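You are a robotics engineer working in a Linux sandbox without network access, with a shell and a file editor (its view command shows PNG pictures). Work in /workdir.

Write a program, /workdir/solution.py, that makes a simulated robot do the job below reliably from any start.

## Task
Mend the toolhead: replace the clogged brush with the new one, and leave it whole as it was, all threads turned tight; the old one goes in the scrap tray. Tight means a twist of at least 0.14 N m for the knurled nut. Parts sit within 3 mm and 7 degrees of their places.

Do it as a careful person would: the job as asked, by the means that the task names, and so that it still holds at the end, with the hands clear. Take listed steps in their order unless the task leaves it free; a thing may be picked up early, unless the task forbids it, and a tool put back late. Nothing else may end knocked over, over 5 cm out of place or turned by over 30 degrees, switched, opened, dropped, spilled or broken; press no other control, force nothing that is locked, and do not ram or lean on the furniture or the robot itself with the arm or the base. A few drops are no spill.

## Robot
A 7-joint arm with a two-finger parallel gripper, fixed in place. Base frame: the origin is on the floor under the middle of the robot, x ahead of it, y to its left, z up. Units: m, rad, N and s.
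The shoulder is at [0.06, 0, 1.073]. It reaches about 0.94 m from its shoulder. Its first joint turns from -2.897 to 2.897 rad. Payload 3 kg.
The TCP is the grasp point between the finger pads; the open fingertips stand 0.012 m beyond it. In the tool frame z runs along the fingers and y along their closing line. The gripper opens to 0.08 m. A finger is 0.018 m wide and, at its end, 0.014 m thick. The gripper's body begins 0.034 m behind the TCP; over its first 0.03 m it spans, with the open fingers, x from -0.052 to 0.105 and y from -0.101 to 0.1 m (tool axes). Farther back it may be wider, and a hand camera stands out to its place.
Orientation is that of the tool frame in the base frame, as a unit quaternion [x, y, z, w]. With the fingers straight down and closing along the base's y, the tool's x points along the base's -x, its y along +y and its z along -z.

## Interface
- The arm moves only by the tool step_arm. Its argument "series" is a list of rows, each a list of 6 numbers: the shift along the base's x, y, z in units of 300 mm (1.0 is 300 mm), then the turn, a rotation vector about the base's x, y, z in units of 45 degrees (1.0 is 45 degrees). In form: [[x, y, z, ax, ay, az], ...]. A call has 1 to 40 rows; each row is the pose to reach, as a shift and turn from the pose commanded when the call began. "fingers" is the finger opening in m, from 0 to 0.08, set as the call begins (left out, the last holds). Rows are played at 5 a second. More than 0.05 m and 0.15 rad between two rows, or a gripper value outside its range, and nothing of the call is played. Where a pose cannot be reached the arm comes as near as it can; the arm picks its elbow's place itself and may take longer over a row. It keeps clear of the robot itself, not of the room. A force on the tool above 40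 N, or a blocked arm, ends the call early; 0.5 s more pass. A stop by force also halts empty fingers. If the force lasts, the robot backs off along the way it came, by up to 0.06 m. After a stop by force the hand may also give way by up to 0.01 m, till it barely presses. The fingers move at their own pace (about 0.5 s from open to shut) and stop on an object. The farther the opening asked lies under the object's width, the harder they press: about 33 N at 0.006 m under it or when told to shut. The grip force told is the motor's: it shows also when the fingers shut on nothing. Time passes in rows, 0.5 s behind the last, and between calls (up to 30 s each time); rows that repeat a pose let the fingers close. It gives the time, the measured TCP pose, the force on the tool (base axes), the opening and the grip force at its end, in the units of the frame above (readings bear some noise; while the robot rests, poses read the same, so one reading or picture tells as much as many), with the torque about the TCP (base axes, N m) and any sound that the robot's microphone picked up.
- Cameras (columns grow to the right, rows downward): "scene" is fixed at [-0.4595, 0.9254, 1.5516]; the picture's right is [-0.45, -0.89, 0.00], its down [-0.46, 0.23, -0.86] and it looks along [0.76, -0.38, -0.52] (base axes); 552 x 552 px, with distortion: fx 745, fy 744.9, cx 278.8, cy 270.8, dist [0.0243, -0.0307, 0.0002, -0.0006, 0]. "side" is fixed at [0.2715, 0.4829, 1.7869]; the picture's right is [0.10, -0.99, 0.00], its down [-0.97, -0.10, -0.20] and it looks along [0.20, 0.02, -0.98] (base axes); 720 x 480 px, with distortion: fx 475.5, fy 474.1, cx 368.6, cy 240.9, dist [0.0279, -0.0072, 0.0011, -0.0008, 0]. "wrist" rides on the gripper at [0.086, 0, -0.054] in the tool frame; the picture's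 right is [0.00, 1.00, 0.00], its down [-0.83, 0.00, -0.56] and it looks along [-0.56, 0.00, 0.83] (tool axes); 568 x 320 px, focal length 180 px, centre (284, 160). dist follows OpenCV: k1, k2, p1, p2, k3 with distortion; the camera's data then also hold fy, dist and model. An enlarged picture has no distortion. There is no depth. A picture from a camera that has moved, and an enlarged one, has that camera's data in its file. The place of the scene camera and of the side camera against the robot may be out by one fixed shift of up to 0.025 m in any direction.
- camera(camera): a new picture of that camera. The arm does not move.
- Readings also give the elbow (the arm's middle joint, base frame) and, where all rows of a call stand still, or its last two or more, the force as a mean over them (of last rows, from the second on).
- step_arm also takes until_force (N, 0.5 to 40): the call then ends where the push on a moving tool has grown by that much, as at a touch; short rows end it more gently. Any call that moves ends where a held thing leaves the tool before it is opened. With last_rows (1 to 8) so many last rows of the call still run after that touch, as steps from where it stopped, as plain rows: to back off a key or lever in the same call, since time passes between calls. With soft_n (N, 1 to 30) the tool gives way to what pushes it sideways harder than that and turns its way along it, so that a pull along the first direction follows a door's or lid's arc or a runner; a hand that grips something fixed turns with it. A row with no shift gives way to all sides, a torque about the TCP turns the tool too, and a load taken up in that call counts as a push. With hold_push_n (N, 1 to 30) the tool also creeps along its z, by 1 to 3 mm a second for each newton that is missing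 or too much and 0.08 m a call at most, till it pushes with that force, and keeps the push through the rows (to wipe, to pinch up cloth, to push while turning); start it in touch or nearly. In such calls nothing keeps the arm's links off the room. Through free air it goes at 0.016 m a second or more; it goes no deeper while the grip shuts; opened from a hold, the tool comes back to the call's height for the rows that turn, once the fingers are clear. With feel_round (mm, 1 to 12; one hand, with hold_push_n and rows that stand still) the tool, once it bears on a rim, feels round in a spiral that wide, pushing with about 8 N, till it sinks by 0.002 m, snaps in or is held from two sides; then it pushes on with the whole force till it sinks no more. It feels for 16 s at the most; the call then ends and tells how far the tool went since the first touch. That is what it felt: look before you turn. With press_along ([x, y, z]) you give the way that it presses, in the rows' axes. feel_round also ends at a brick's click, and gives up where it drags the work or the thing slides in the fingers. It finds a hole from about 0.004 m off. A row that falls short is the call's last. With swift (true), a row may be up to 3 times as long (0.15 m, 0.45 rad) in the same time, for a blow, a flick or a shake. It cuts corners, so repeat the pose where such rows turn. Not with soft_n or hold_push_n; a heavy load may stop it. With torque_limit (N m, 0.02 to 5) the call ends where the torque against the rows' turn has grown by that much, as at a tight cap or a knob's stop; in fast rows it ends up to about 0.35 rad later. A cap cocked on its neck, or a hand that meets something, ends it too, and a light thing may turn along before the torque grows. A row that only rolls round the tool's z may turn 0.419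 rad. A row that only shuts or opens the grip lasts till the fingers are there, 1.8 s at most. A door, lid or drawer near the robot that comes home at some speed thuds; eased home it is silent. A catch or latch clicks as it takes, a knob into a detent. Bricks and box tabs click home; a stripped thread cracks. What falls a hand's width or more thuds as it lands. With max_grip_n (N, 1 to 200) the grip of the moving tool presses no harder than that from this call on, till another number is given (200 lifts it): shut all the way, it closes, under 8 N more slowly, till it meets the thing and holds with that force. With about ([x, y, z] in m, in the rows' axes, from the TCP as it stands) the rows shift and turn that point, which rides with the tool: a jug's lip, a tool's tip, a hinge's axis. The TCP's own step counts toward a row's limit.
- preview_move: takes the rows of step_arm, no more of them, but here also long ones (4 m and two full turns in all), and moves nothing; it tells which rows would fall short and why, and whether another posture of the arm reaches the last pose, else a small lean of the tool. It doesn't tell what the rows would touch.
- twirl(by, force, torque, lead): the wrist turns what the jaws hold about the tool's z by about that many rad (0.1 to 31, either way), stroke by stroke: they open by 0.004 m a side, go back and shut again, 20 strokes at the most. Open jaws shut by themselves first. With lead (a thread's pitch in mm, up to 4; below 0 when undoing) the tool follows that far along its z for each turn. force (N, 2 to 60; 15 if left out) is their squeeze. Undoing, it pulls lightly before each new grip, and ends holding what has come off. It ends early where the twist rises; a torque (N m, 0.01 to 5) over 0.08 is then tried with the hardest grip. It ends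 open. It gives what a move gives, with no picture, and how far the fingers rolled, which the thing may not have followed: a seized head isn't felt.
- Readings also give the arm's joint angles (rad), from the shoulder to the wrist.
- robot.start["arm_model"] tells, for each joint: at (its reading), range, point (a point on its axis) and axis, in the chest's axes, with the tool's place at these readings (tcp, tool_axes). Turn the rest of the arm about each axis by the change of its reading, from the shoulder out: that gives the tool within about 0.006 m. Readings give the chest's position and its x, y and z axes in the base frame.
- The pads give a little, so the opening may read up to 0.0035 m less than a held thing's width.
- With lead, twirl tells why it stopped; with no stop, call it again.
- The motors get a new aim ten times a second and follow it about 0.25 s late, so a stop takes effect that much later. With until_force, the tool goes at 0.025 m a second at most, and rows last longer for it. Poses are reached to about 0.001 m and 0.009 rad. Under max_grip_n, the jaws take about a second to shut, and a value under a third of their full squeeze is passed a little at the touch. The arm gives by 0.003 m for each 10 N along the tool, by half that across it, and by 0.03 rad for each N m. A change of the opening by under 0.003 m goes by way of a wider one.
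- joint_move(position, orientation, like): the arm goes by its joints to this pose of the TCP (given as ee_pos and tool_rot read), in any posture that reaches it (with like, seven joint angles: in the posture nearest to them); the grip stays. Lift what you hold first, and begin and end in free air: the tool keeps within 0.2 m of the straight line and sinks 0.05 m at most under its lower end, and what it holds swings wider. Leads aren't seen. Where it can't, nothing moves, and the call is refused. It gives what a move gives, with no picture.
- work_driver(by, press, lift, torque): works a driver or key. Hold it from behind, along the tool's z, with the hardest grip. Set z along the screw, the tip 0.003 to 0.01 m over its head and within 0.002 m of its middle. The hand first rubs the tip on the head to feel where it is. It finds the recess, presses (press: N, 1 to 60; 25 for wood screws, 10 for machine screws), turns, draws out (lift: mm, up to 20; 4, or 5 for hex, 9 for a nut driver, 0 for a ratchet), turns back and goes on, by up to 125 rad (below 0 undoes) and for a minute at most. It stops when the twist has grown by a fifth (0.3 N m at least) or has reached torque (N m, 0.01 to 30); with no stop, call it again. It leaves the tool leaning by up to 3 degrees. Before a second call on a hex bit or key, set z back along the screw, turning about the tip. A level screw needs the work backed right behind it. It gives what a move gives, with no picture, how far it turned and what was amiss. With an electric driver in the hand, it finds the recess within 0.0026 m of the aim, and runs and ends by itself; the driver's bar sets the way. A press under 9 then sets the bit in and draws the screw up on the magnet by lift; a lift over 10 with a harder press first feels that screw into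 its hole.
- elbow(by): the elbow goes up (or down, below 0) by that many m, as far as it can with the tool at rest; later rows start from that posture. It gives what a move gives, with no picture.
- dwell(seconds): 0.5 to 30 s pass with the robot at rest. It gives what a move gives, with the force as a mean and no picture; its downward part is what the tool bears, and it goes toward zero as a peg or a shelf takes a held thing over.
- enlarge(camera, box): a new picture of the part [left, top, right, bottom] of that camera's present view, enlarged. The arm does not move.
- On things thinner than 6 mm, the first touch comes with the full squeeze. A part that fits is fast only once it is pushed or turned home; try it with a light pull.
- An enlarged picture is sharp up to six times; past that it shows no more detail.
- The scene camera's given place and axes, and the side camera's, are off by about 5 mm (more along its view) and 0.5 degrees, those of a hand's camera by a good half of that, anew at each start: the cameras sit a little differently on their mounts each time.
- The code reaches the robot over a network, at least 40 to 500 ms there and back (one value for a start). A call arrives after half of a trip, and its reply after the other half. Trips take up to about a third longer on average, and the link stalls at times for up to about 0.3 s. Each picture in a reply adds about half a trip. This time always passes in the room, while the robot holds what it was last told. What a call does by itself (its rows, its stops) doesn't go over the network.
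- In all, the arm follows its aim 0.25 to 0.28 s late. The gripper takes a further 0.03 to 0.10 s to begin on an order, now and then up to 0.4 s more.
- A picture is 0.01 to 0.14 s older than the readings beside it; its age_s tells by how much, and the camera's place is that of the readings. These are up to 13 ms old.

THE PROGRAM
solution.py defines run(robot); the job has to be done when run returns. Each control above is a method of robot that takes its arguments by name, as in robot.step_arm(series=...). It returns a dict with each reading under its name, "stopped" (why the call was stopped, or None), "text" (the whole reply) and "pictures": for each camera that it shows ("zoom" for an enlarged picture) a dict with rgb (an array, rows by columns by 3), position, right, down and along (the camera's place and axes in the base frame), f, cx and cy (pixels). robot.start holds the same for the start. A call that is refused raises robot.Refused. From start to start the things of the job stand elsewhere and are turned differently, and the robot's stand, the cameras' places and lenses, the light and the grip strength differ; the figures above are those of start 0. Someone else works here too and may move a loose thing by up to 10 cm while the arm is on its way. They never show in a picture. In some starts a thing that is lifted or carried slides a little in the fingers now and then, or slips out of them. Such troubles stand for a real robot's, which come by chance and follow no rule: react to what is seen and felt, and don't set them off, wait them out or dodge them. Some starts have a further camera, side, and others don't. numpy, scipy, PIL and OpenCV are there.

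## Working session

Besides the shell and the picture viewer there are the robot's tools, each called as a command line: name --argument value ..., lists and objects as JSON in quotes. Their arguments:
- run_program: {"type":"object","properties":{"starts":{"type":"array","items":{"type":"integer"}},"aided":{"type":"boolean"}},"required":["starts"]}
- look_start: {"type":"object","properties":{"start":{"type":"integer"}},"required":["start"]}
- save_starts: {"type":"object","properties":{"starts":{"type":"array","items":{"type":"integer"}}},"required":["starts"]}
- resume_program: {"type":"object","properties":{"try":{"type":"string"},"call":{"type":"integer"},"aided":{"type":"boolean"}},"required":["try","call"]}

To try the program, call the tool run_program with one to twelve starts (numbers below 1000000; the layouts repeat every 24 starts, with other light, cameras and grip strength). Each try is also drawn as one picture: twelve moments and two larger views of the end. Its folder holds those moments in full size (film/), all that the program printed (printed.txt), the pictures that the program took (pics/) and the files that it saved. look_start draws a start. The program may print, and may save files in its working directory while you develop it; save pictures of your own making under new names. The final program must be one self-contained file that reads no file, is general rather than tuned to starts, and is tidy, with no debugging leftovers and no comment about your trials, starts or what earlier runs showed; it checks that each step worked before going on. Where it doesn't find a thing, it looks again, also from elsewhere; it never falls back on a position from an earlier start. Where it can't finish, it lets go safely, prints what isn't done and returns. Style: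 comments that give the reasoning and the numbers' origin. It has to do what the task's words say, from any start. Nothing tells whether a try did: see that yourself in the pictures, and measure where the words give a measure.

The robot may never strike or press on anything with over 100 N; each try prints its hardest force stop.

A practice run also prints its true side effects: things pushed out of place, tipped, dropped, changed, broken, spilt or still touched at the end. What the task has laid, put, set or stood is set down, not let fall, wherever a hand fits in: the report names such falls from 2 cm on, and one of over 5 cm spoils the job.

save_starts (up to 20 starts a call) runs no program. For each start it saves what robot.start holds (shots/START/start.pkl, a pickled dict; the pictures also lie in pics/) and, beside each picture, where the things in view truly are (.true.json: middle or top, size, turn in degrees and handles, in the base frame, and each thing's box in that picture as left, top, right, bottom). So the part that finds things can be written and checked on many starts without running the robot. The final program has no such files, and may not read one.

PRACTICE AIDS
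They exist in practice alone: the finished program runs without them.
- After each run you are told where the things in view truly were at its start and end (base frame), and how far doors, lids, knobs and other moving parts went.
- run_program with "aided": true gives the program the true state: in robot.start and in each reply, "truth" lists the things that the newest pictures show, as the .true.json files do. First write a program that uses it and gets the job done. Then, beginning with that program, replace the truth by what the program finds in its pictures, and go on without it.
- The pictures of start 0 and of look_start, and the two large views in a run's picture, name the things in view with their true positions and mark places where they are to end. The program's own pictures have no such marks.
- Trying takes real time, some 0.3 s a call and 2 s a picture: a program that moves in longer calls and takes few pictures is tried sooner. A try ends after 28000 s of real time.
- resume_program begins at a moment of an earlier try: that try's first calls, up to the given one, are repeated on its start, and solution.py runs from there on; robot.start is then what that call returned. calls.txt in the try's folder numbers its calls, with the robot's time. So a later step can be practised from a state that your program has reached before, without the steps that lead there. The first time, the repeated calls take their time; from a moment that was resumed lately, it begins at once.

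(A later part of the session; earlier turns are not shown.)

```bash
cd /workdir && cat src/scene.py
```

```text
# ---------------------------------------------------------------------------------------------
# What stands where, and how the hand gets about among it
# ---------------------------------------------------------------------------------------------

class Scene:
    def __init__(self, robot):
        self.arm = Arm(robot)
        self.table = None
        self.places = {}        # the pose of each thing that is not in the fingers
        self.lost = []          # the things whose pose is in doubt
        self.load = {}          # the parts in the fingers, each with its height along the first one
        self.held = None        # the first one's pose in the tool frame

    @property
    def name(self):
        return next(iter(self.load), None)

    @staticmethod
    def shape_of(parts):
        return [piece for name, height in parts.items() for piece in raised(SHAPES[name], height / MM)]

    def bodies(self, without=()):
        return [(SHAPES[name], pose) for name, pose in self.places.items() if name not in (*without, *self.lost)]

    def in_hand(self, tool=None):
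        return [(self.shape_of(self.load), (tool or self.arm.pose) * self.held)] if self.load else []

    def seat(self, name):
        return Pose(self.places["dock"].p + SEAT[name] * UP)

    def brush_tip(self):
        """The height of a brush's tip in the toolhead."""
        return self.seat("new brush").p[2] + BRUSH_LENGTH

    def on_head(self, name):
        pose = self.places.get(name)
        return pose is not None and pose.axis[2] > 0.9 and np.hypot(*(pose.p - self.places["dock"].p)[:2]) < 0.012

    def over(self, name, points):
        """Which points lie over the floor of the tray, the top of the block or the plate of the dock."""
        piece = SHAPES[name][0]
        return (np.abs(self.places[name].into(points)[..., :2]) < [piece.a, piece.b]).all(-1)

    def floor(self, points):
        """The points, set down on whatever lies under them."""
        z = np.full(len(points), self.table.z)
        for name, height in FLOORS.items():
            z[self.over(name, points)] += height
        return np.c_[points[:, :2], z]

    def threaded(self, brush):
        """The rings that are on a brush, from its collar up."""
        if brush not in self.places:
            return []
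        middles = {ring: self.places[brush].into(middle_of(RING, self.places[ring]))
                   for ring in RINGS if ring in self.places and ring not in self.lost}
        on = [ring for ring, p in middles.items() if np.hypot(*p[:2]) < 6 * MM and 0.05 < p[2] < BRUSH_LENGTH]
        return sorted(on, key=lambda ring: middles[ring][2])

    def riders(self, name):
        """The part and those that ride on it, each with its height along it once it is upright."""
        parts = {name: 0.0}
        if name in BRUSHES:
            parts.update(zip(self.threaded(name), RING_SEATS))
        elif name == "buffer" and "sleeve" not in self.lost:
            if np.linalg.norm(self.places["sleeve"].p - self.places[name].out(12 * MM * UP)) < 5 * MM:
                parts["sleeve"] = 12 * MM
        return parts

    def together(self, name):
        """The things that stand on or in one another with this one, itself included."""
        here = self.places[name]
        if is_level(here):
            return [name, *self.threaded(name)]
        return [n for n, pose in self.places.items() if np.hypot(*(pose.p - here.p)[:2]) < BLOCK_HOLE + 4 * MM]

    def relocate(self, name, pose):
        """Notes a thing's new pose. What is in the block or the tray goes with it."""
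        old = self.places[name]
        if name in ("block", "tray"):
            pose = standing(*pose.p, old.yaw + wrap(2 * (pose.yaw - old.yaw)) / 2)
            for part, place in self.places.items():
                if part not in OBLONG and self.over(name, middle_of(SHAPES[part], place)):
                    self.places[part] = pose * old.inverse() * place
        self.places[name] = pose
        if name in self.lost:
            self.lost.remove(name)

    def lose(self, *names):
        self.lost += [name for name in names if name not in self.lost]

    # ----- choosing stances -----

    def swept(self, s):
        """Points on the hand and on its load."""
        return np.vstack([self.arm.hull(s), *(p for body in self.in_hand(tool_at(s)) for p in rims(*body))])

    def board_gaps(self, points):
        """The gap to the tall things (the leaflet, 0.27 m high): if they were upright, and as it leans back."""
        height = points[:, 2] - self.table.z
        gap = self.table.at(self.table.to_tall, points) + 2 * np.maximum(height - 0.27, 0)
        return gap.min(), (gap + 0.4 * height).min()

    def yaws(self, point):
        return self.arm.bearing(point) + self.arm.YAWS

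    def best(self, stances, ignore):
        """Of these stances the one with most room and reach, as (cost, stance). Up to a cost of 4 it is easy."""
        arm = self.arm
        tops = np.vstack([points[::3] for body in self.bodies(ignore) for points in rims(*body)])
        best = (np.inf, None)
        for s in stances:
            slack = min(arm.slack(s), arm.slack(at_height(s, self.table.z + 0.27)))
            if slack < 0:
                continue
            points = arm.hull(s)
            upright, leaning = self.board_gaps(points)
            # The things count as columns that reach down to the table.
            apart = points[:, None] - tops[np.hypot(*(tops - s[:3])[:, :2].T) < 0.4]
            apart[..., 2] = np.maximum(apart[..., 2], 0)
            gap = min(np.linalg.norm(apart, axis=2).min(initial=1), leaning)
            # 3 cm of room and of reach are plenty, and 1 cm over the table; then the shortest turn wins.
            lack = np.maximum([0.03 - gap, 0.3 * (0.04 - upright), 0.6 * (0.03 - slack),
                               self.table.z + 0.01 - points[:, 2].min()], 0) / 0.01
            cost = lack @ lack + 0.05 * abs(s[3] - arm.stance[3])
            if cost < best[0]:
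                best = (cost, s)
        return best

    def parking(self):
        """A bare spot for the held part, in easy reach and where the hand (0.145 m round) has room to work."""
        table, arm = self.table, self.arm
        spots = table.spots((table.to_clutter > 0.04) & (table.to_edge > 0.05))
        spots = spots[np.abs(np.linalg.norm((spots - arm.shoulder)[:, :2], axis=1) - 0.56) < 0.16]
        if len(spots) == 0:
            raise Trouble("there is no room on the table")

        def nearer_than(room, point):
            return np.maximum(room - np.linalg.norm((spots - point)[:, :2], axis=1), 0)

        tall = self.name == "cap"
        cost = np.linalg.norm(spots - self.places["dock"].p, axis=1)
        for other, pose in self.places.items():
            cost += 8 * nearer_than(0.19 if other in ("tray", "cap") else 0.21 if tall else 0.14, pose.p)
            if tall and other in OBLONG:
                # A hand that leans toward the robot has its wrist low, 0.2 m that way.
                cost += 4 * nearer_than(0.14, pose.p - 0.2 * heading(arm.bearing(pose.p)))
        cost += 5 * np.maximum(0.13 - table.at(table.to_edge, spots), 0)
        cost += 8 * np.maximum(0.15 - table.at(table.to_tall, spots), 0)
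        return spots[cost.argmin()]

    def aloft(self, s):
        """The stance, raised till the hand and its load pass 2 cm over a whole toolhead."""
        return at_height(s, s[2] + self.seat("cap").p[2] + top_of(CAP) + 0.02 - self.swept(s)[:, 2].min())

    @staticmethod
    def vantage(s):
        """A leaning hand has its fingers in the camera's way, so it looks from a little behind."""
        return np.r_[s[:3] + 0.085 * np.sin(max(s[4], 0)) * heading(s[3]), s[3:]]

    def lookout(self, point, side):
        """A stance from which the camera sees the point at a slant, looking that many rad off the arm's bearing."""
        bearing = self.arm.bearing(point)
        s = self.aloft(stance(point - 0.07 * heading(bearing + side), bearing + side, 0))
        for _ in range(40):
            if self.arm.slack(s) > 0.01 and self.board_gaps(self.swept(s))[1] > 0.03:
                break
            s[:3] -= 0.01 * heading(bearing)
        return s

    def travel(self, goal):
        """Rises, goes over everything and ends aloft over goal; nearer to the robot where need be."""
        arm = self.arm
        z = max(self.aloft(arm.stance + k * (goal - arm.stance))[2] for k in (0, 0.5, 1))
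        start, end = at_height(arm.stance, max(z, arm.pose.p[2])), at_height(goal, z)
        least = min(arm.slack(start), arm.slack(end), 0.01) - MM

        def drawn_in(s, radius):
            out = (s[:3] - arm.shoulder)[:2]
            return np.r_[arm.shoulder[:2] + out * min(1, radius / np.linalg.norm(out)), s[2:]]

        def margin(route):
            steps = [a + k * (b - a) for a, b in zip(route, route[1:]) for k in np.linspace(0, 1, 13)]
            return min(min(arm.slack(s) - least, self.board_gaps(self.swept(s))[1] - 0.025, 0) for s in steps)

        for s in max(([start, drawn_in(start, r), drawn_in(end, r), end] for r in (1.0, 0.7, 0.62, 0.54)), key=margin):
            if np.abs(s - arm.stance).max() > 4 * MM:
                arm.move(s)
        if z - self.aloft(goal)[2] > 0.02:
            arm.move(self.aloft(goal))

    def approach(self, planner):
        """Goes to look at the stance that planner gives, and plans anew while things turn out to have moved."""
        for _ in range(5):
            goal = planner()
            if goal is None:
                raise Trouble("the place is out of reach")
            self.travel(self.vantage(goal))
            if not self.glance(self.arm.view()):
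                return goal
        raise Trouble("the things keep moving")

    # ----- finding and measuring things -----

    def survey(self, camera):
        """Maps the table from above and finds the dock, the tray and the block."""
        arm = self.arm
        # The fixed camera points at the work, which gives the first bearing to look in.
        eye, along = np.array(camera["position"]), np.array(camera["along"])
        ahead = arm.bearing(eye + along * (arm.shoulder[2] - 0.3 - eye[2]) / along[2])
        height = arm.shoulder[2] + 0.05
        arm.move(at_height(arm.stance, max(height, arm.pose.p[2])))
        views = []
        for bearings in ((-0.36, 0, 0.36), (0.7, 0.18, -0.18, -0.7), (-1.1, -1.5, 1.1, 1.5)):
            for bearing in ahead + np.array(bearings):
                point = [*(arm.shoulder + 0.55 * heading(bearing))[:2], height]
                arm.move(stance(point, (ahead + bearing) / 2, 0.3), pace=0.04)
                views.append(arm.view())
            table = self.table = Table(views, arm.shoulder)
            # The things show as islands in the bare table.
            islands = table.top & (table.to_clutter < 0.012) & ndimage.binary_dilation(table.bare, iterations=16)
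            self.places = {}
            for name in OBLONG:
                score, pose = search(views, name, resting(name, False), table.spots(islands), table.CELL)
                if score > 0.3:
                    self.places[name] = fit_resting(views, SHAPES[name], pose, 8 * MM)[0]
            if len(self.places) == len(OBLONG):
                return
        raise Trouble("not found on the table: " + ", ".join(n for n in OBLONG if n not in self.places))

    def measure_toolhead(self):
        """Looks at the dock from all round, which gives its place, the table's height and the camera's error."""
        arm, table, dock = self.arm, self.table, self.places["dock"]
        bearing = arm.bearing(dock.p)
        views = []
        # Yaw, tilt and height over the table. Two heights and a strong lean pin down the camera's depth.
        for yaw, tilt, height in ((0.0, 0.0, 0.33), (-0.9, 0.0, 0.22), (0.7, 0.0, 0.22), (2.2, 0.0, 0.22),
                                  (3.1, 0.8, 0.25), (2.6, 0.3, 0.38)):
            s = self.vantage(stance(dock.p + height * UP, bearing + yaw, tilt))
            while arm.slack(s) < 0.005:
                s[:3] -= 0.01 * heading(bearing)
            arm.move(s, pace=0.04)
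            views.append(arm.view(np.vstack(rims(DOCK, dock)) * 1.25 - 0.25 * dock.p))
        table.views.append(arm.view())
        dock, error, support = calibrate(views, dock)
        if support < 0.6:
            raise Trouble("the dock could not be measured")
        self.places["dock"], table.z, arm.error = dock, dock.p[2], error
        for view in table.views:
            view.camera = view.given.varied(error)
        for name in ("tray", "block"):
            rough = standing(*self.places[name].p[:2], table.z, self.places[name].yaw)
            self.places[name] = fit_resting(table.views, SHAPES[name], rough, 20 * MM)[0]
        for name in ("cap", "nut", *RINGS, "old brush"):
            self.places[name] = self.seat(name)
        self.places["new brush"] = max(self.holes(), key=lambda hole: sum(
            scan(view, NEW_BRUSH[1:], [hole], grid(3 * MM, MM), MM).max() for view in table.views))
        table.update(self.bodies())

    def holes(self):
        """The poses of a brush that stands in either hole of the block."""
        return [Pose(self.places["block"].out([side * BLOCK_HOLE, 0, BLOCK_SEAT])) for side in (1, -1)]

    def glance(self, view):
        """Checks the loose things that stand in view, since someone may have moved them. Tells whether one has."""
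        moved = False
        for name in ("block", "tray", "cap", "nut"):
            old = self.places.get(name)
            if old is None or old.axis[2] < 0.9 or old.p[2] > self.table.z + 3 * MM:
                continue
            if match(view, SHAPES[name], old, 2 * MM, self.in_hand())[4] > 0.5:
                continue
            spots = old.p + grid(0.13, 4 * MM)
            score, pose = search([view], name, resting(name, False), spots[self.table.at(self.table.to_edge, spots) > 0])
            if score < 0.3:
                continue
            pose, support = fit_resting([view], SHAPES[name], pose, 6 * MM, self.in_hand())
            if support > 0.5:
                self.relocate(name, pose)
                moved |= np.linalg.norm(pose.p - old.p) > 5 * MM
        return moved

    def close_view(self, shape, pose, margin):
        points = np.vstack(rims(shape, pose))
        return self.arm.view(np.vstack([points + d for d in margin * np.vstack([np.eye(3), -np.eye(3)])]))

    def accept(self, parts, views, pose, support):
        """Notes the pose of a stack if it fits the pictures; rings must also show their colour."""
        poses = {name: pose * Pose(height * UP) for name, height in parts.items()}
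        others = self.in_hand() + self.bodies(parts) + [(self.shape_of(parts), pose)]
        good = support > (0.3 if "cap" in parts else SURE)
        good = good and all(ring_colour(views, ring, poses[ring], others) > 0.4 for ring in RINGS if ring in parts)
        for name in poses if good else ():
            self.relocate(name, poses[name])
        return good

    def measure(self, name, within=6 * MM):
        """Measures a thing with its riders in an enlarged picture, from where the hand is. Tells whether it is there."""
        pose = self.places[name]
        parts = {name: 0.0} if is_level(pose) else self.riders(name)
        shape, others = self.shape_of(parts), self.in_hand() + self.bodies(parts)
        views = [self.close_view(shape, pose, 1.5 * within)]
        return self.accept(parts, views, *fit_resting(views, shape, pose, within, others))

    def require(self, name, within=6 * MM):
        if not self.measure(name, within):
            self.lose(*self.riders(name))
            raise Trouble(f"the {name} is not where it should be")

    def locate(self, name, guess):
        """Measures a thing near the guess from two sides, with its height and lean. Tells whether it is there."""
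        shape, views = SHAPES[name], []
        for side in (1.0, -1.0):
            self.travel(self.lookout(middle_of(shape, guess), side))
            views.append(self.close_view(shape, guess, 15 * MM))
        others = self.in_hand() + self.bodies([name])
        guesses = [guess, flipped(shape, guess)] if name in ("cap", "nut") else [guess]
        fits = [fit_resting(views, shape, pose, 8 * MM, others, loose=name not in OBLONG) for pose in guesses]
        return self.accept({name: 0.0}, views, *max(fits, key=lambda fit: fit[1]))

    def posts(self, name):
        """The poses of a part that sits on or in another thing, wholly or partly."""
        if name in RINGS:
            starts = [self.places[brush] * Pose(RING_SEATS[0] * UP) for brush in BRUSHES if brush in self.places]
            return [(start, np.arange(0, 0.056, 2 * MM)) for start in starts]
        starts = [] if name in OBLONG else [self.seat(name)]
        if name in BRUSHES:
            # The other brush looks alike, so its place is left out.
            taken = [pose.p for other, pose in self.places.items() if other in BRUSHES and other != name]
            starts = [start for start in starts + self.holes() if all(np.linalg.norm(start.p - p) > 0.02 for p in taken)]
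        return [(start, np.arange(0, 0.012, 2 * MM)) for start in starts]

    def guesses(self, name, views, tried):
        """Where a thing may be by these pictures, the likeliest first: on a post, or loose on the table."""
        found = [search(views, name, [start], heights[:, None] * start.axis + grid(0, MM), 2 * MM, self.bodies())
                 for start, heights in self.posts(name)]
        spots = self.table.spots(self.table.top & (self.table.to_tall > 0))
        spots = spots if name in OBLONG else self.floor(spots)
        # Only spots with the thing's colour close by are worth trying, and none on its twin or tried before.
        hints = sum(view.inside(uv) * view.sample(cv2.dilate(colour(view.rgb, LOOKS[name][0]), np.ones((5, 5))), uv)
                    for view in views for uv in [view.project(spots.reshape(-1, 1, 3))]).ravel()
        twins = [middle_of(HANDLE, pose) for other, pose in self.places.items()
                 if name in BRUSHES and other in BRUSHES and other != name]
        for point in tried + twins:
            hints[np.linalg.norm((spots - point)[:, :2], axis=1) < 0.012] = 0
        found.append(search(views, name, resting(name, True), spots[hints > 0.6], self.table.CELL, self.bodies()))
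        return [pose for score, pose in sorted(found, key=lambda guess: -guess[0]) if score > 0.2][:2]

    def find(self, name):
        """Looks for a lost thing: from all sides round its last place, then to the left and to the right."""
        last, tried = self.places[name].p, []
        for aside in (0, 0.25, -0.25):
            point, views = last + aside * heading(self.arm.bearing(last) + np.pi / 2), []
            for sides in ((1.0, -0.6), (2.2, 3.1)):
                for side in sides:
                    self.travel(self.lookout(point, side))
                    views.append(self.arm.view())
                    self.glance(views[-1])
                for guess in self.guesses(name, views, tried):
                    if self.locate(name, guess):
                        return
                    tried.append(middle_of(SHAPES[name], guess))
        raise Hopeless(f"the {name} is nowhere to be seen")

    def measure_held(self):
        """Sees how the load lies in the fingers now, since it may have slid."""
        (shape, pose), = self.in_hand()
        held, support = fit_held(self.close_view(shape, pose, 8 * MM), shape, self.held)
        if support > SURE:
            self.held = held
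```

```bash
cd /workdir && sed -n 1,260p src/job.py
```

```text
# ---------------------------------------------------------------------------------------------
# Taking and putting
# ---------------------------------------------------------------------------------------------

PALM = 34 * MM      # behind the TCP


@dataclass
class Grip:
    """How a part is gripped. The heights are the TCP's along the part, in mm, as it stands, lies or is upside down."""
    width: float
    opening: float
    standing: float
    lying: float
    upside_down: float = 0
    tilts: tuple = (0, 0.3, 0.55)       # for a standing part, the best first; they lean toward what is far away


GRIPS = {"cap": Grip(44 * MM, 0.07, 85, 80, 25),
         # Held by its top, so that the palm stays over the brush's tip when the nut is on its thread.
         "nut": Grip(32 * MM, 0.055, 46, 32, 6, (0, 0.3)),
         # An upright hand meets the brush's tip before it gets down to the rings; leaning 50 degrees it holds both.
         "buffer": Grip(21 * MM, 0.04, 12, 6, 0, (0.87,)),
         "sleeve": Grip(21 * MM, 0.04, 12, 6, 0, (0.87,)),
         # Taken with the hand leaning back, it lies nearly level once the hand leans forward.
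         "old brush": Grip(8 * MM, 0.03, 90, 75, tilts=(-0.78, -0.65)),
         # By the shaft above the rings, which ride on its collar.
         "new brush": Grip(7 * MM, 0.03, 99, 99)}


class Handling(Scene):
    def lean(self):
        """The hand's tilt at which the held part is upright."""
        return np.arctan2(self.held.axis[0], -self.held.axis[2])

    def grip_at(self, name, yaw, tilt):
        """The stance that grips a part, the fingertips 1.5 mm or more over what it rests on."""
        pose, grip = self.places[name], GRIPS[name]
        height = grip.lying if is_level(pose) else grip.standing if pose.axis[2] > 0 else grip.upside_down
        point = pose.out(height * MM * UP)
        if is_level(pose):      # the closing line goes square across it
            yaw += wrap(2 * (np.arctan2(pose.axis[1], pose.axis[0]) - yaw)) / 2
        lowest = self.floor(point[None])[0, 2] + (1.5 + 12 * np.cos(tilt) + 9 * abs(np.sin(tilt))) * MM
        return stance([*point[:2], max(point[2], lowest)], yaw, tilt)

    def plan_grip(self, name):
        """The best stance to take a part with, such that it can then be put where it belongs."""
        pose, ignore = self.places[name], self.together(name)
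        yaws, tilts = self.yaws(pose.p), GRIPS[name].tilts
        if is_level(pose):
            top = np.arctan2(pose.axis[1], pose.axis[0])
            along = [yaw for yaw in top + np.pi * np.arange(-2, 4) if yaws[0] <= yaw <= yaws[-1]]
            # Leaning 45 degrees toward its top, the hand stands it up by leaning as far back.
            cost, s = self.best([self.grip_at(name, yaw, 0.8) for yaw in along if np.cos(yaw - top) > 0], ignore)
            if cost < 4 and name != "old brush":
                return s
            # Else it is taken from above, and laid down again in a better place.
            return self.best([self.grip_at(name, yaw, tilt) for yaw in along for tilt in (0, 0.3, -0.15)], ignore)[1]
        if pose.axis[2] < 0 and name not in RINGS:
            tilts = (-0.6,)       # to be laid on its side first
        elif name in RINGS and not any(name in self.threaded(brush) for brush in BRUSHES):
            tilts = (0.7, 0.3, 0)      # more would bring the hand's body down on the table
        options = []
        for tilt in tilts:
            cost, s = self.best([self.grip_at(name, yaw, tilt) for yaw in yaws], ignore)
            if not self.on_head(name):
                point = self.seat(name).out(GRIPS[name].standing * MM * UP)
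                cost += self.best([stance(point, yaw, tilt) for yaw in self.yaws(point)], self.together("dock"))[0]
            options.append((cost + 4 * abs(tilt - tilts[0]), s))
        return min(options, key=lambda option: option[0])[1]

    def descend(self, goal, opening):
        """Comes down to a stance with the fingers that far open."""
        arm = self.arm
        arm.fingers(opening)
        arm.settle(at_height(goal, arm.pose.p[2]))
        if arm.slide(goal, stride=0.02) and arm.pose.p[2] - goal[2] > 4 * MM:
            raise Trouble("the hand met something on its way down")
        arm.settle(at_height(goal, max(goal[2], arm.pose.p[2] - MM)))

    def shut(self, name):
        """Shuts the fingers on a part, and checks its width; the pads give by up to 3.5 mm."""
        arm = self.arm
        arm.fingers(0.0)
        if not -4 * MM < arm.opening - GRIPS[name].width < 3 * MM:
            self.lose(name)
            raise Trouble(f"the fingers missed the {name}")
        arm.gripped, self.load = arm.opening, self.riders(name)
        # The pads centre it between them and square it to their closing line.
        self.held = arm.pose.inverse() * self.places[name]
        self.held = Pose(self.held.p * [1, 0, 1], tool_at(stance([0, 0, 0], 0, self.lean())).R.T)
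        for part in self.load:
            del self.places[part]

    def grip(self, name):
        """Goes to a part and shuts the fingers on it."""
        goal = self.approach(lambda: self.plan_grip(name))
        self.require(name)
        self.descend(self.grip_at(name, *goal[3:]), GRIPS[name].opening)
        self.shut(name)

    def comes_free(self, twist=0.0):
        """Raises the held part by 6 mm, turning it, and weighs it. If the toolhead came along, it is set back.

        A part weighs under 0.7 N, and the toolhead, which only stands in its dock, over 2 N.
        """
        arm = self.arm
        before = arm.stance
        arm.move(before + [0, 0, 6 * MM, twist, 0], pace=1.5 * MM)
        if arm.load() > -1.3:
            return True
        arm.slide(at_height(arm.stance, before[2]))
        return False

    def lift(self):
        """Draws the load straight up and aloft, gently, since it has to come off or out of its post."""
        arm = self.arm
        start = arm.stance
        if arm.slide(self.aloft(start), force=6, stride=0.025):
            name = self.name
            arm.slide(start)
            self.let_go(arm.pose * self.held)
            raise Trouble(f"the {name} is caught")

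    def take(self, name):
        self.grip(name)
        self.lift()

    def note(self, pose):
        """Notes that the load is out of the fingers, in that pose."""
        for part, height in self.load.items():
            self.places[part] = pose * Pose(height * UP)
        self.load = {}

    def open(self, pose):
        self.arm.fingers(GRIPS[self.name].opening)
        self.note(pose)

    def let_go(self, pose):
        self.open(pose)
        self.arm.move(self.aloft(self.arm.stance), pace=0.015)

    def leave(self, pose, within=6 * MM):
        """Lets go, and looks whether the parts are where they were put. If not, they will be searched for."""
        parts = list(self.load)
        self.let_go(pose)
        if abs(self.arm.stance[4]) > 0.4:
            self.travel(self.lookout(middle_of(SHAPES[parts[0]], pose), 0.8))
        if not self.measure(parts[0], within):
            self.lose(*parts)

    def upright(self, foot, yaw):
        """The stance that stands the held part upright with its foot there."""
        return stance(foot - tool_at(stance([0, 0, 0], yaw, self.lean())).R @ self.held.p, yaw, self.lean())

    def plan_upright(self, foot, ignore):
        return self.best([self.upright(foot, yaw) for yaw in self.yaws(foot)], ignore)[1]

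    def lower(self, foot, mouth, slack=4 * MM, tip=None):
        """Lowers the held part till it rests with its foot at that point, or no more than slack over it.

        It is lined up over the height mouth. tip is the height of a brush's tip that the palm must not meet.
        """
        arm, yaw = self.arm, self.arm.stance[3]

        def aim(offset=np.zeros(3)):
            self.measure_held()
            return self.upright(foot + offset, yaw)

        goal = aim()
        arm.settle(at_height(goal, arm.pose.p[2]))
        over = goal[2] + mouth - foot[2] + 0.012
        if arm.pose.p[2] > over + 0.02:
            if arm.slide(at_height(goal, over), stride=0.06):
                raise Trouble(f"the {self.name} met something on its way down")
            goal = aim()
        # Where it catches on a rim, it is raised a little and tried 1.8 mm to each side.
        for side in range(5):
            arm.settle(at_height(goal, arm.pose.p[2]))
            bottom = max(goal[2] - 12 * MM, goal[2] + self.table.z + 2 * MM - arm.hull(goal)[:, 2].min())
            if tip and abs(goal[4]) < 0.75:
                bottom = max(bottom, tip + 2 * MM - PALM / np.cos(goal[4]))
            arm.slide(at_height(goal, bottom))
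            rest = arm.pose.p[2] - goal[2]
            if rest < -10.5 * MM:
                raise Trouble(f"the {self.name} finds nothing to rest on")
            if rest < max(slack, bottom - goal[2] + 2 * MM):
                return
            arm.slide(at_height(arm.stance, arm.pose.p[2] + 4 * MM), force=6)
            goal = aim(1.8 * MM * heading(yaw + side * np.pi / 2))
        raise Trouble(f"the {self.name} does not go down")

    def park(self):
        """Stands the held part on the table."""
        goal = self.approach(lambda: self.plan_upright(self.parking(), ()))
        foot = self.floor((tool_at(goal) * self.held).p[None])[0]
        self.lower(foot, foot[2], slack=8 * MM)
        self.leave(Pose(foot))

    def lay(self, place, allowed, ignore, check=None):
        """Lays the held part on its side at the floor point that place gives, its top in an allowed direction."""
        arm, name = self.arm, self.name
        self.measure_held()

        def laid(yaw):
            # A brush is let down foot first, 10 degrees off level, which keeps the hand over the tray's rim.
            tilt = self.lean() - np.sign(self.lean()) * (1.4 if name in BRUSHES else np.pi / 2)
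            part = tool_at(stance([0, 0, 0], yaw, tilt)) * self.held
            lowest = np.vstack(rims(self.shape_of(self.load), part))[:, 2].min()
            s = stance(spot - [*middle_of(SHAPES[name], part)[:2], lowest], yaw, tilt)
            s[2] += max(spot[2] + 2 * MM - arm.hull(s)[:, 2].min(), 0)
            return s, np.arctan2(part.axis[1], part.axis[0])

        def planner():
            nonlocal spot
            spot = place()
            return self.best([s for s, top in map(laid, self.yaws(spot)) if allowed(top, spot)], ignore)[1]

        spot = None
        yaw = self.approach(planner)[3]
        if check:
            self.require(check, 8 * MM)
            spot = place()
        self.measure_held()
        goal, top = laid(yaw)
        arm.settle(at_height(goal, arm.pose.p[2]))
        if not arm.slide(at_height(goal, goal[2] + 0.025), stride=0.06):
            arm.slide(at_height(goal, goal[2] - 3 * MM), force=2.5)
        if arm.pose.p[2] - goal[2] > 0.012:
            raise Trouble(f"the {name} does not get down")
        self.leave(lying(name, top).moved(spot), 12 * MM)

    def lay_handy(self):
        """Lays the held part on the table with its top toward the robot's left, where a leaning hand reaches well."""
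        self.lay(self.parking, lambda top, spot: np.cos(top - self.arm.bearing(spot) - 2.2) > 0.85, ())

    def recover(self, trouble):
        """Gets the hand clear after a trouble. What it still carries, it keeps."""
        arm = self.arm
        if self.load and isinstance(trouble, Slipped):
            self.lose(*self.load)
            arm.gripped, width = None, arm.gripped
            arm.load()
            arm.gripped = width
        if self.load and (not arm.gripped or arm.empty()):
            self.lose(*self.load)
            self.open(arm.pose * self.held)
        elif not self.load:
            arm.fingers(min(arm.opening + 0.015, 0.08))
        if "cap" in self.places or self.load:
            top = self.aloft(arm.stance)
            if arm.pose.p[2] < top[2]:
                arm.slide(top, force=8, stride=0.03)


# ---------------------------------------------------------------------------------------------
# The job
# ---------------------------------------------------------------------------------------------
```

```bash
cd /workdir && sed -n 260,500p src/job.py
```

```text
# ---------------------------------------------------------------------------------------------

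class Job(Handling):
    def __init__(self, robot):
        super().__init__(robot)
        self.camera = robot.start["pictures"]["scene"]
        self.ready = False      # the table is mapped and the camera calibrated
        self.tight = False      # the nut
        self.fast = False       # the cap
        self.checked = False    # the last look

    def look_round(self):
        self.survey(self.camera)
        self.measure_toolhead()
        self.ready = True

    def cap_off(self):
        self.grip("cap")
        # A straight pull would lift the whole toolhead; a small twist pops the cap, and it must rise meanwhile,
        # or it snaps on again. The first twist is toward the middle of the wrist's range.
        way = np.sign(self.yaws(self.arm.pose.p).mean() - self.arm.stance[3])
        if not any(self.comes_free(way * twist) for twist in (0.25, 0.5, -0.5)):
            self.let_go(self.seat("cap"))
            raise Trouble("the cap does not come off")
        self.lift()

    def nut_stance(self, yaw):
        """Upright over the nut, the palm 3 mm clear of the brush's tip; the fingertips then hold its top 5 mm."""
        return stance([*self.places["dock"].p[:2], self.brush_tip() - PALM + 3 * MM], yaw, 0)

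    def down_to_nut(self, yaw):
        self.approach(lambda: self.nut_stance(yaw))
        self.require("nut")
        self.descend(self.nut_stance(yaw), 0.05)

    def nut_off(self):
        """Undoes the nut in strokes over the wrist's whole range; its 22 rad take five.

        The toolhead hangs on it meanwhile, square in its dock, and sinks away as the thread ends.
        So the nut is never let go half off, where it would fall back askew and bind.
        """
        arm, yaws = self.arm, self.yaws(self.places["dock"].p)
        self.down_to_nut(yaws[1])
        for stroke in range(1, 9):
            self.shut("nut")
            if self.comes_free(yaws[-2] - yaws[1]):
                return self.lift()
            self.open(self.seat("nut").moved(THREAD * min(stroke / 5, 1) * UP))
            arm.move(self.nut_stance(yaws[1]))
            arm.settle(self.nut_stance(yaws[1]))
        raise Trouble("the nut does not come off")

    def rings_on(self):
        """Threads the held rings on the new brush, wherever that stands."""
        height = RING_SEATS[len(self.threaded("new brush"))]

        def foot():
            return self.places["new brush"].out(height * UP)

        self.approach(lambda: self.plan_upright(foot(), self.together("new brush")))
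        self.require("new brush")
        tip = self.places["new brush"].p[2] + BRUSH_LENGTH
        self.lower(foot(), tip, slack=8 * MM, tip=tip)
        self.leave(Pose(foot()))

    def into_tray(self):
        def along_tray(top, _):
            return abs(np.sin(top - self.places["tray"].yaw)) < 0.55

        self.lay(lambda: self.places["tray"].out(FLOORS["tray"] * UP), along_tray, ("tray",), check="tray")

    def mount(self, rise=0.0):
        """Lowers the held part onto or into the toolhead, till it rests that high over its seat. Gives that pose."""
        name = self.name
        self.approach(lambda: self.plan_upright(self.seat(name).p, self.together("dock")))
        self.measure("dock")
        pose = self.seat(name).moved(rise * UP)
        if name == "new brush":
            self.lower(pose.p, self.table.z + top_of(DOCK), slack=6 * MM)
        else:
            self.lower(pose.p, self.brush_tip(), tip=self.brush_tip() if name == "nut" else None)
        return pose

    def brush_in(self):
        self.leave(self.mount())

    def nut_on(self):
        self.let_go(self.mount(THREAD))

    def tighten(self):
        """Turns the nut down to 0.23 N m: well over the 0.14 asked for, and under the 0.3 at which the pads slip."""
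        arm = self.arm
        self.down_to_nut(arm.bearing(self.places["dock"].p) + 0.8)
        for _ in range(6):
            stopped = arm.call("twirl", by=7.5, force=20, torque=0.23, lead=1.5)["stopped"] or ""
            if stopped:
                break
            arm.settle(self.nut_stance(arm.stance[3]))
        arm.fingers(0.055)
        arm.move(self.aloft(arm.stance), pace=0.015)
        if not self.locate("nut", self.seat("nut")):
            self.lose("nut")
            raise Trouble("the nut is not on the toolhead")
        # A nut that binds askew gives the twist too, but stands high.
        if self.places["nut"].p[2] - self.seat("nut").p[2] > THREAD / 2:
            self.nut_off()
            raise Trouble("the nut did not run down its thread")
        if "rose to the torque" not in stopped:
            raise Trouble("the nut is not tight yet")
        self.tight = True

    def cap_on(self):
        self.mount()
        self.press_cap()

    def press_cap(self):
        """Pushes the cap home, no harder than it needs, and tries it with a light pull."""
        arm = self.arm
        if not self.load:
            self.grip("cap")
        for force in (14, 22, 32):
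            rows = [[0, 0, -k * MM, 0, 0, 0] for k in range(2, 27, 2)]
            if not arm.play(rows, until_force=force):
                arm.play(-np.array(rows))
            if not self.comes_free():
                self.leave(self.seat("cap"))
                self.fast = "cap" not in self.lost
                return
            arm.slide(at_height(arm.stance, arm.pose.p[2] - 0.012))
        raise Trouble("the cap does not hold")

    def last_look(self):
        """Someone may have moved the tray or the brush in it meanwhile."""
        self.travel(self.lookout(self.places["tray"].p, 0.0))
        self.glance(self.arm.view())
        self.require("tray", 8 * MM)
        self.require("old brush", 12 * MM)
        self.checked = True

    def scrapped(self):
        pose = self.places.get("old brush")
        return pose is not None and self.over("tray", pose.out(np.outer([0, BRUSH_LENGTH], UP))).all()

    def missing(self):
        """The parts that the toolhead still lacks, in the order in which they go on."""
        brush = self.on_head("new brush")
        rings = self.threaded("new brush") if brush else []
        there = {"new brush": brush, "buffer": rings[:1] == RINGS[:1], "sleeve": rings == RINGS,
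                 "nut": self.tight, "cap": self.fast}
        return [name for name in there if not there[name]]

    def where_to(self):
        """The step that puts the held part where it has to go now."""
        name = self.name
        if name == "old brush":
            return self.into_tray
        if abs(self.lean()) > 1.05:
            return self.lay_handy
        if name in RINGS and name not in self.lost:
            rings = self.threaded("new brush") + list(self.load)
            if rings == RINGS[:len(rings)] and not is_level(self.places["new brush"]):
                return self.rings_on
        elif name == self.missing()[0] and name not in self.lost:
            return {"new brush": self.brush_in, "nut": self.nut_on, "cap": self.cap_on}[name]
        return self.park

    def next_step(self):
        """The step that the state of things calls for, so the work goes on from wherever a trouble left it."""
        if not self.ready:
            return self.look_round
        if self.lost and self.name not in self.lost:
            return partial(self.find, self.lost[0])
        if self.load:
            return self.where_to()
        part = next(iter(self.missing()), None)
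        if part not in (None, "cap") and self.on_head("cap"):
            return self.cap_off
        if part not in (None, "cap", "nut") and self.on_head("nut"):
            return self.nut_off
        # The rings go straight from the old brush onto the new one, and ride on that into the toolhead.
        for brush in BRUSHES:
            rings = self.threaded(brush)
            if rings and (brush == "old brush" or rings != RINGS[:len(rings)]):
                return partial(self.take, "buffer" if "sleeve" in self.riders("buffer") else rings[-1])
        if not self.scrapped():
            return partial(self.take, "old brush")
        if part is None:
            return None if self.checked else self.last_look
        if part in ("nut", "cap") and self.on_head(part):
            return self.tighten if part == "nut" else self.press_cap
        return partial(self.take, part)

    def work(self):
        """Does step after step. A whole job has 17; the rest is for second tries."""
        troubles = 0
        for _ in range(70):
            step = self.next_step()
            if step is None:
                return
            try:
                step()
            except Trouble as trouble:
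                print("Trouble:", trouble)
                troubles += 1
                if troubles > 14:
                    break
                with suppress(Trouble):
                    self.recover(trouble)
        raise Hopeless("too many tries")

    def withdraw(self):
        """Sets down what the hand still holds, on a bare spot or else where it is, and gets clear."""
        arm = self.arm
        with suppress(Trouble):
            if self.load:
                self.park() if abs(self.lean()) < 1.05 else self.lay_handy()
        with suppress(Trouble):
            if self.load:
                arm.slide(at_height(arm.stance, self.table.z), stride=0.02)
                self.let_go(arm.pose * self.held)
        with suppress(Trouble):
            arm.slide(at_height(arm.stance, arm.pose.p[2] + 0.04), force=8, stride=0.04)

    def undone(self):
        if not self.ready:
            return ["all of the job"]
        return ([] if self.scrapped() else ["the old brush is not in the tray"]) + [
            f"the {name} is not fitted" for name in self.missing()]


def run(robot):
    job = Job(robot)
    try:
        job.work()
    except Hopeless as reason:
        print("Stopping:", reason)
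    job.withdraw()
    undone = job.undone()
    print("Not done: " + "; ".join(undone) if undone else "The toolhead is mended, and the old brush is in the tray.")
```

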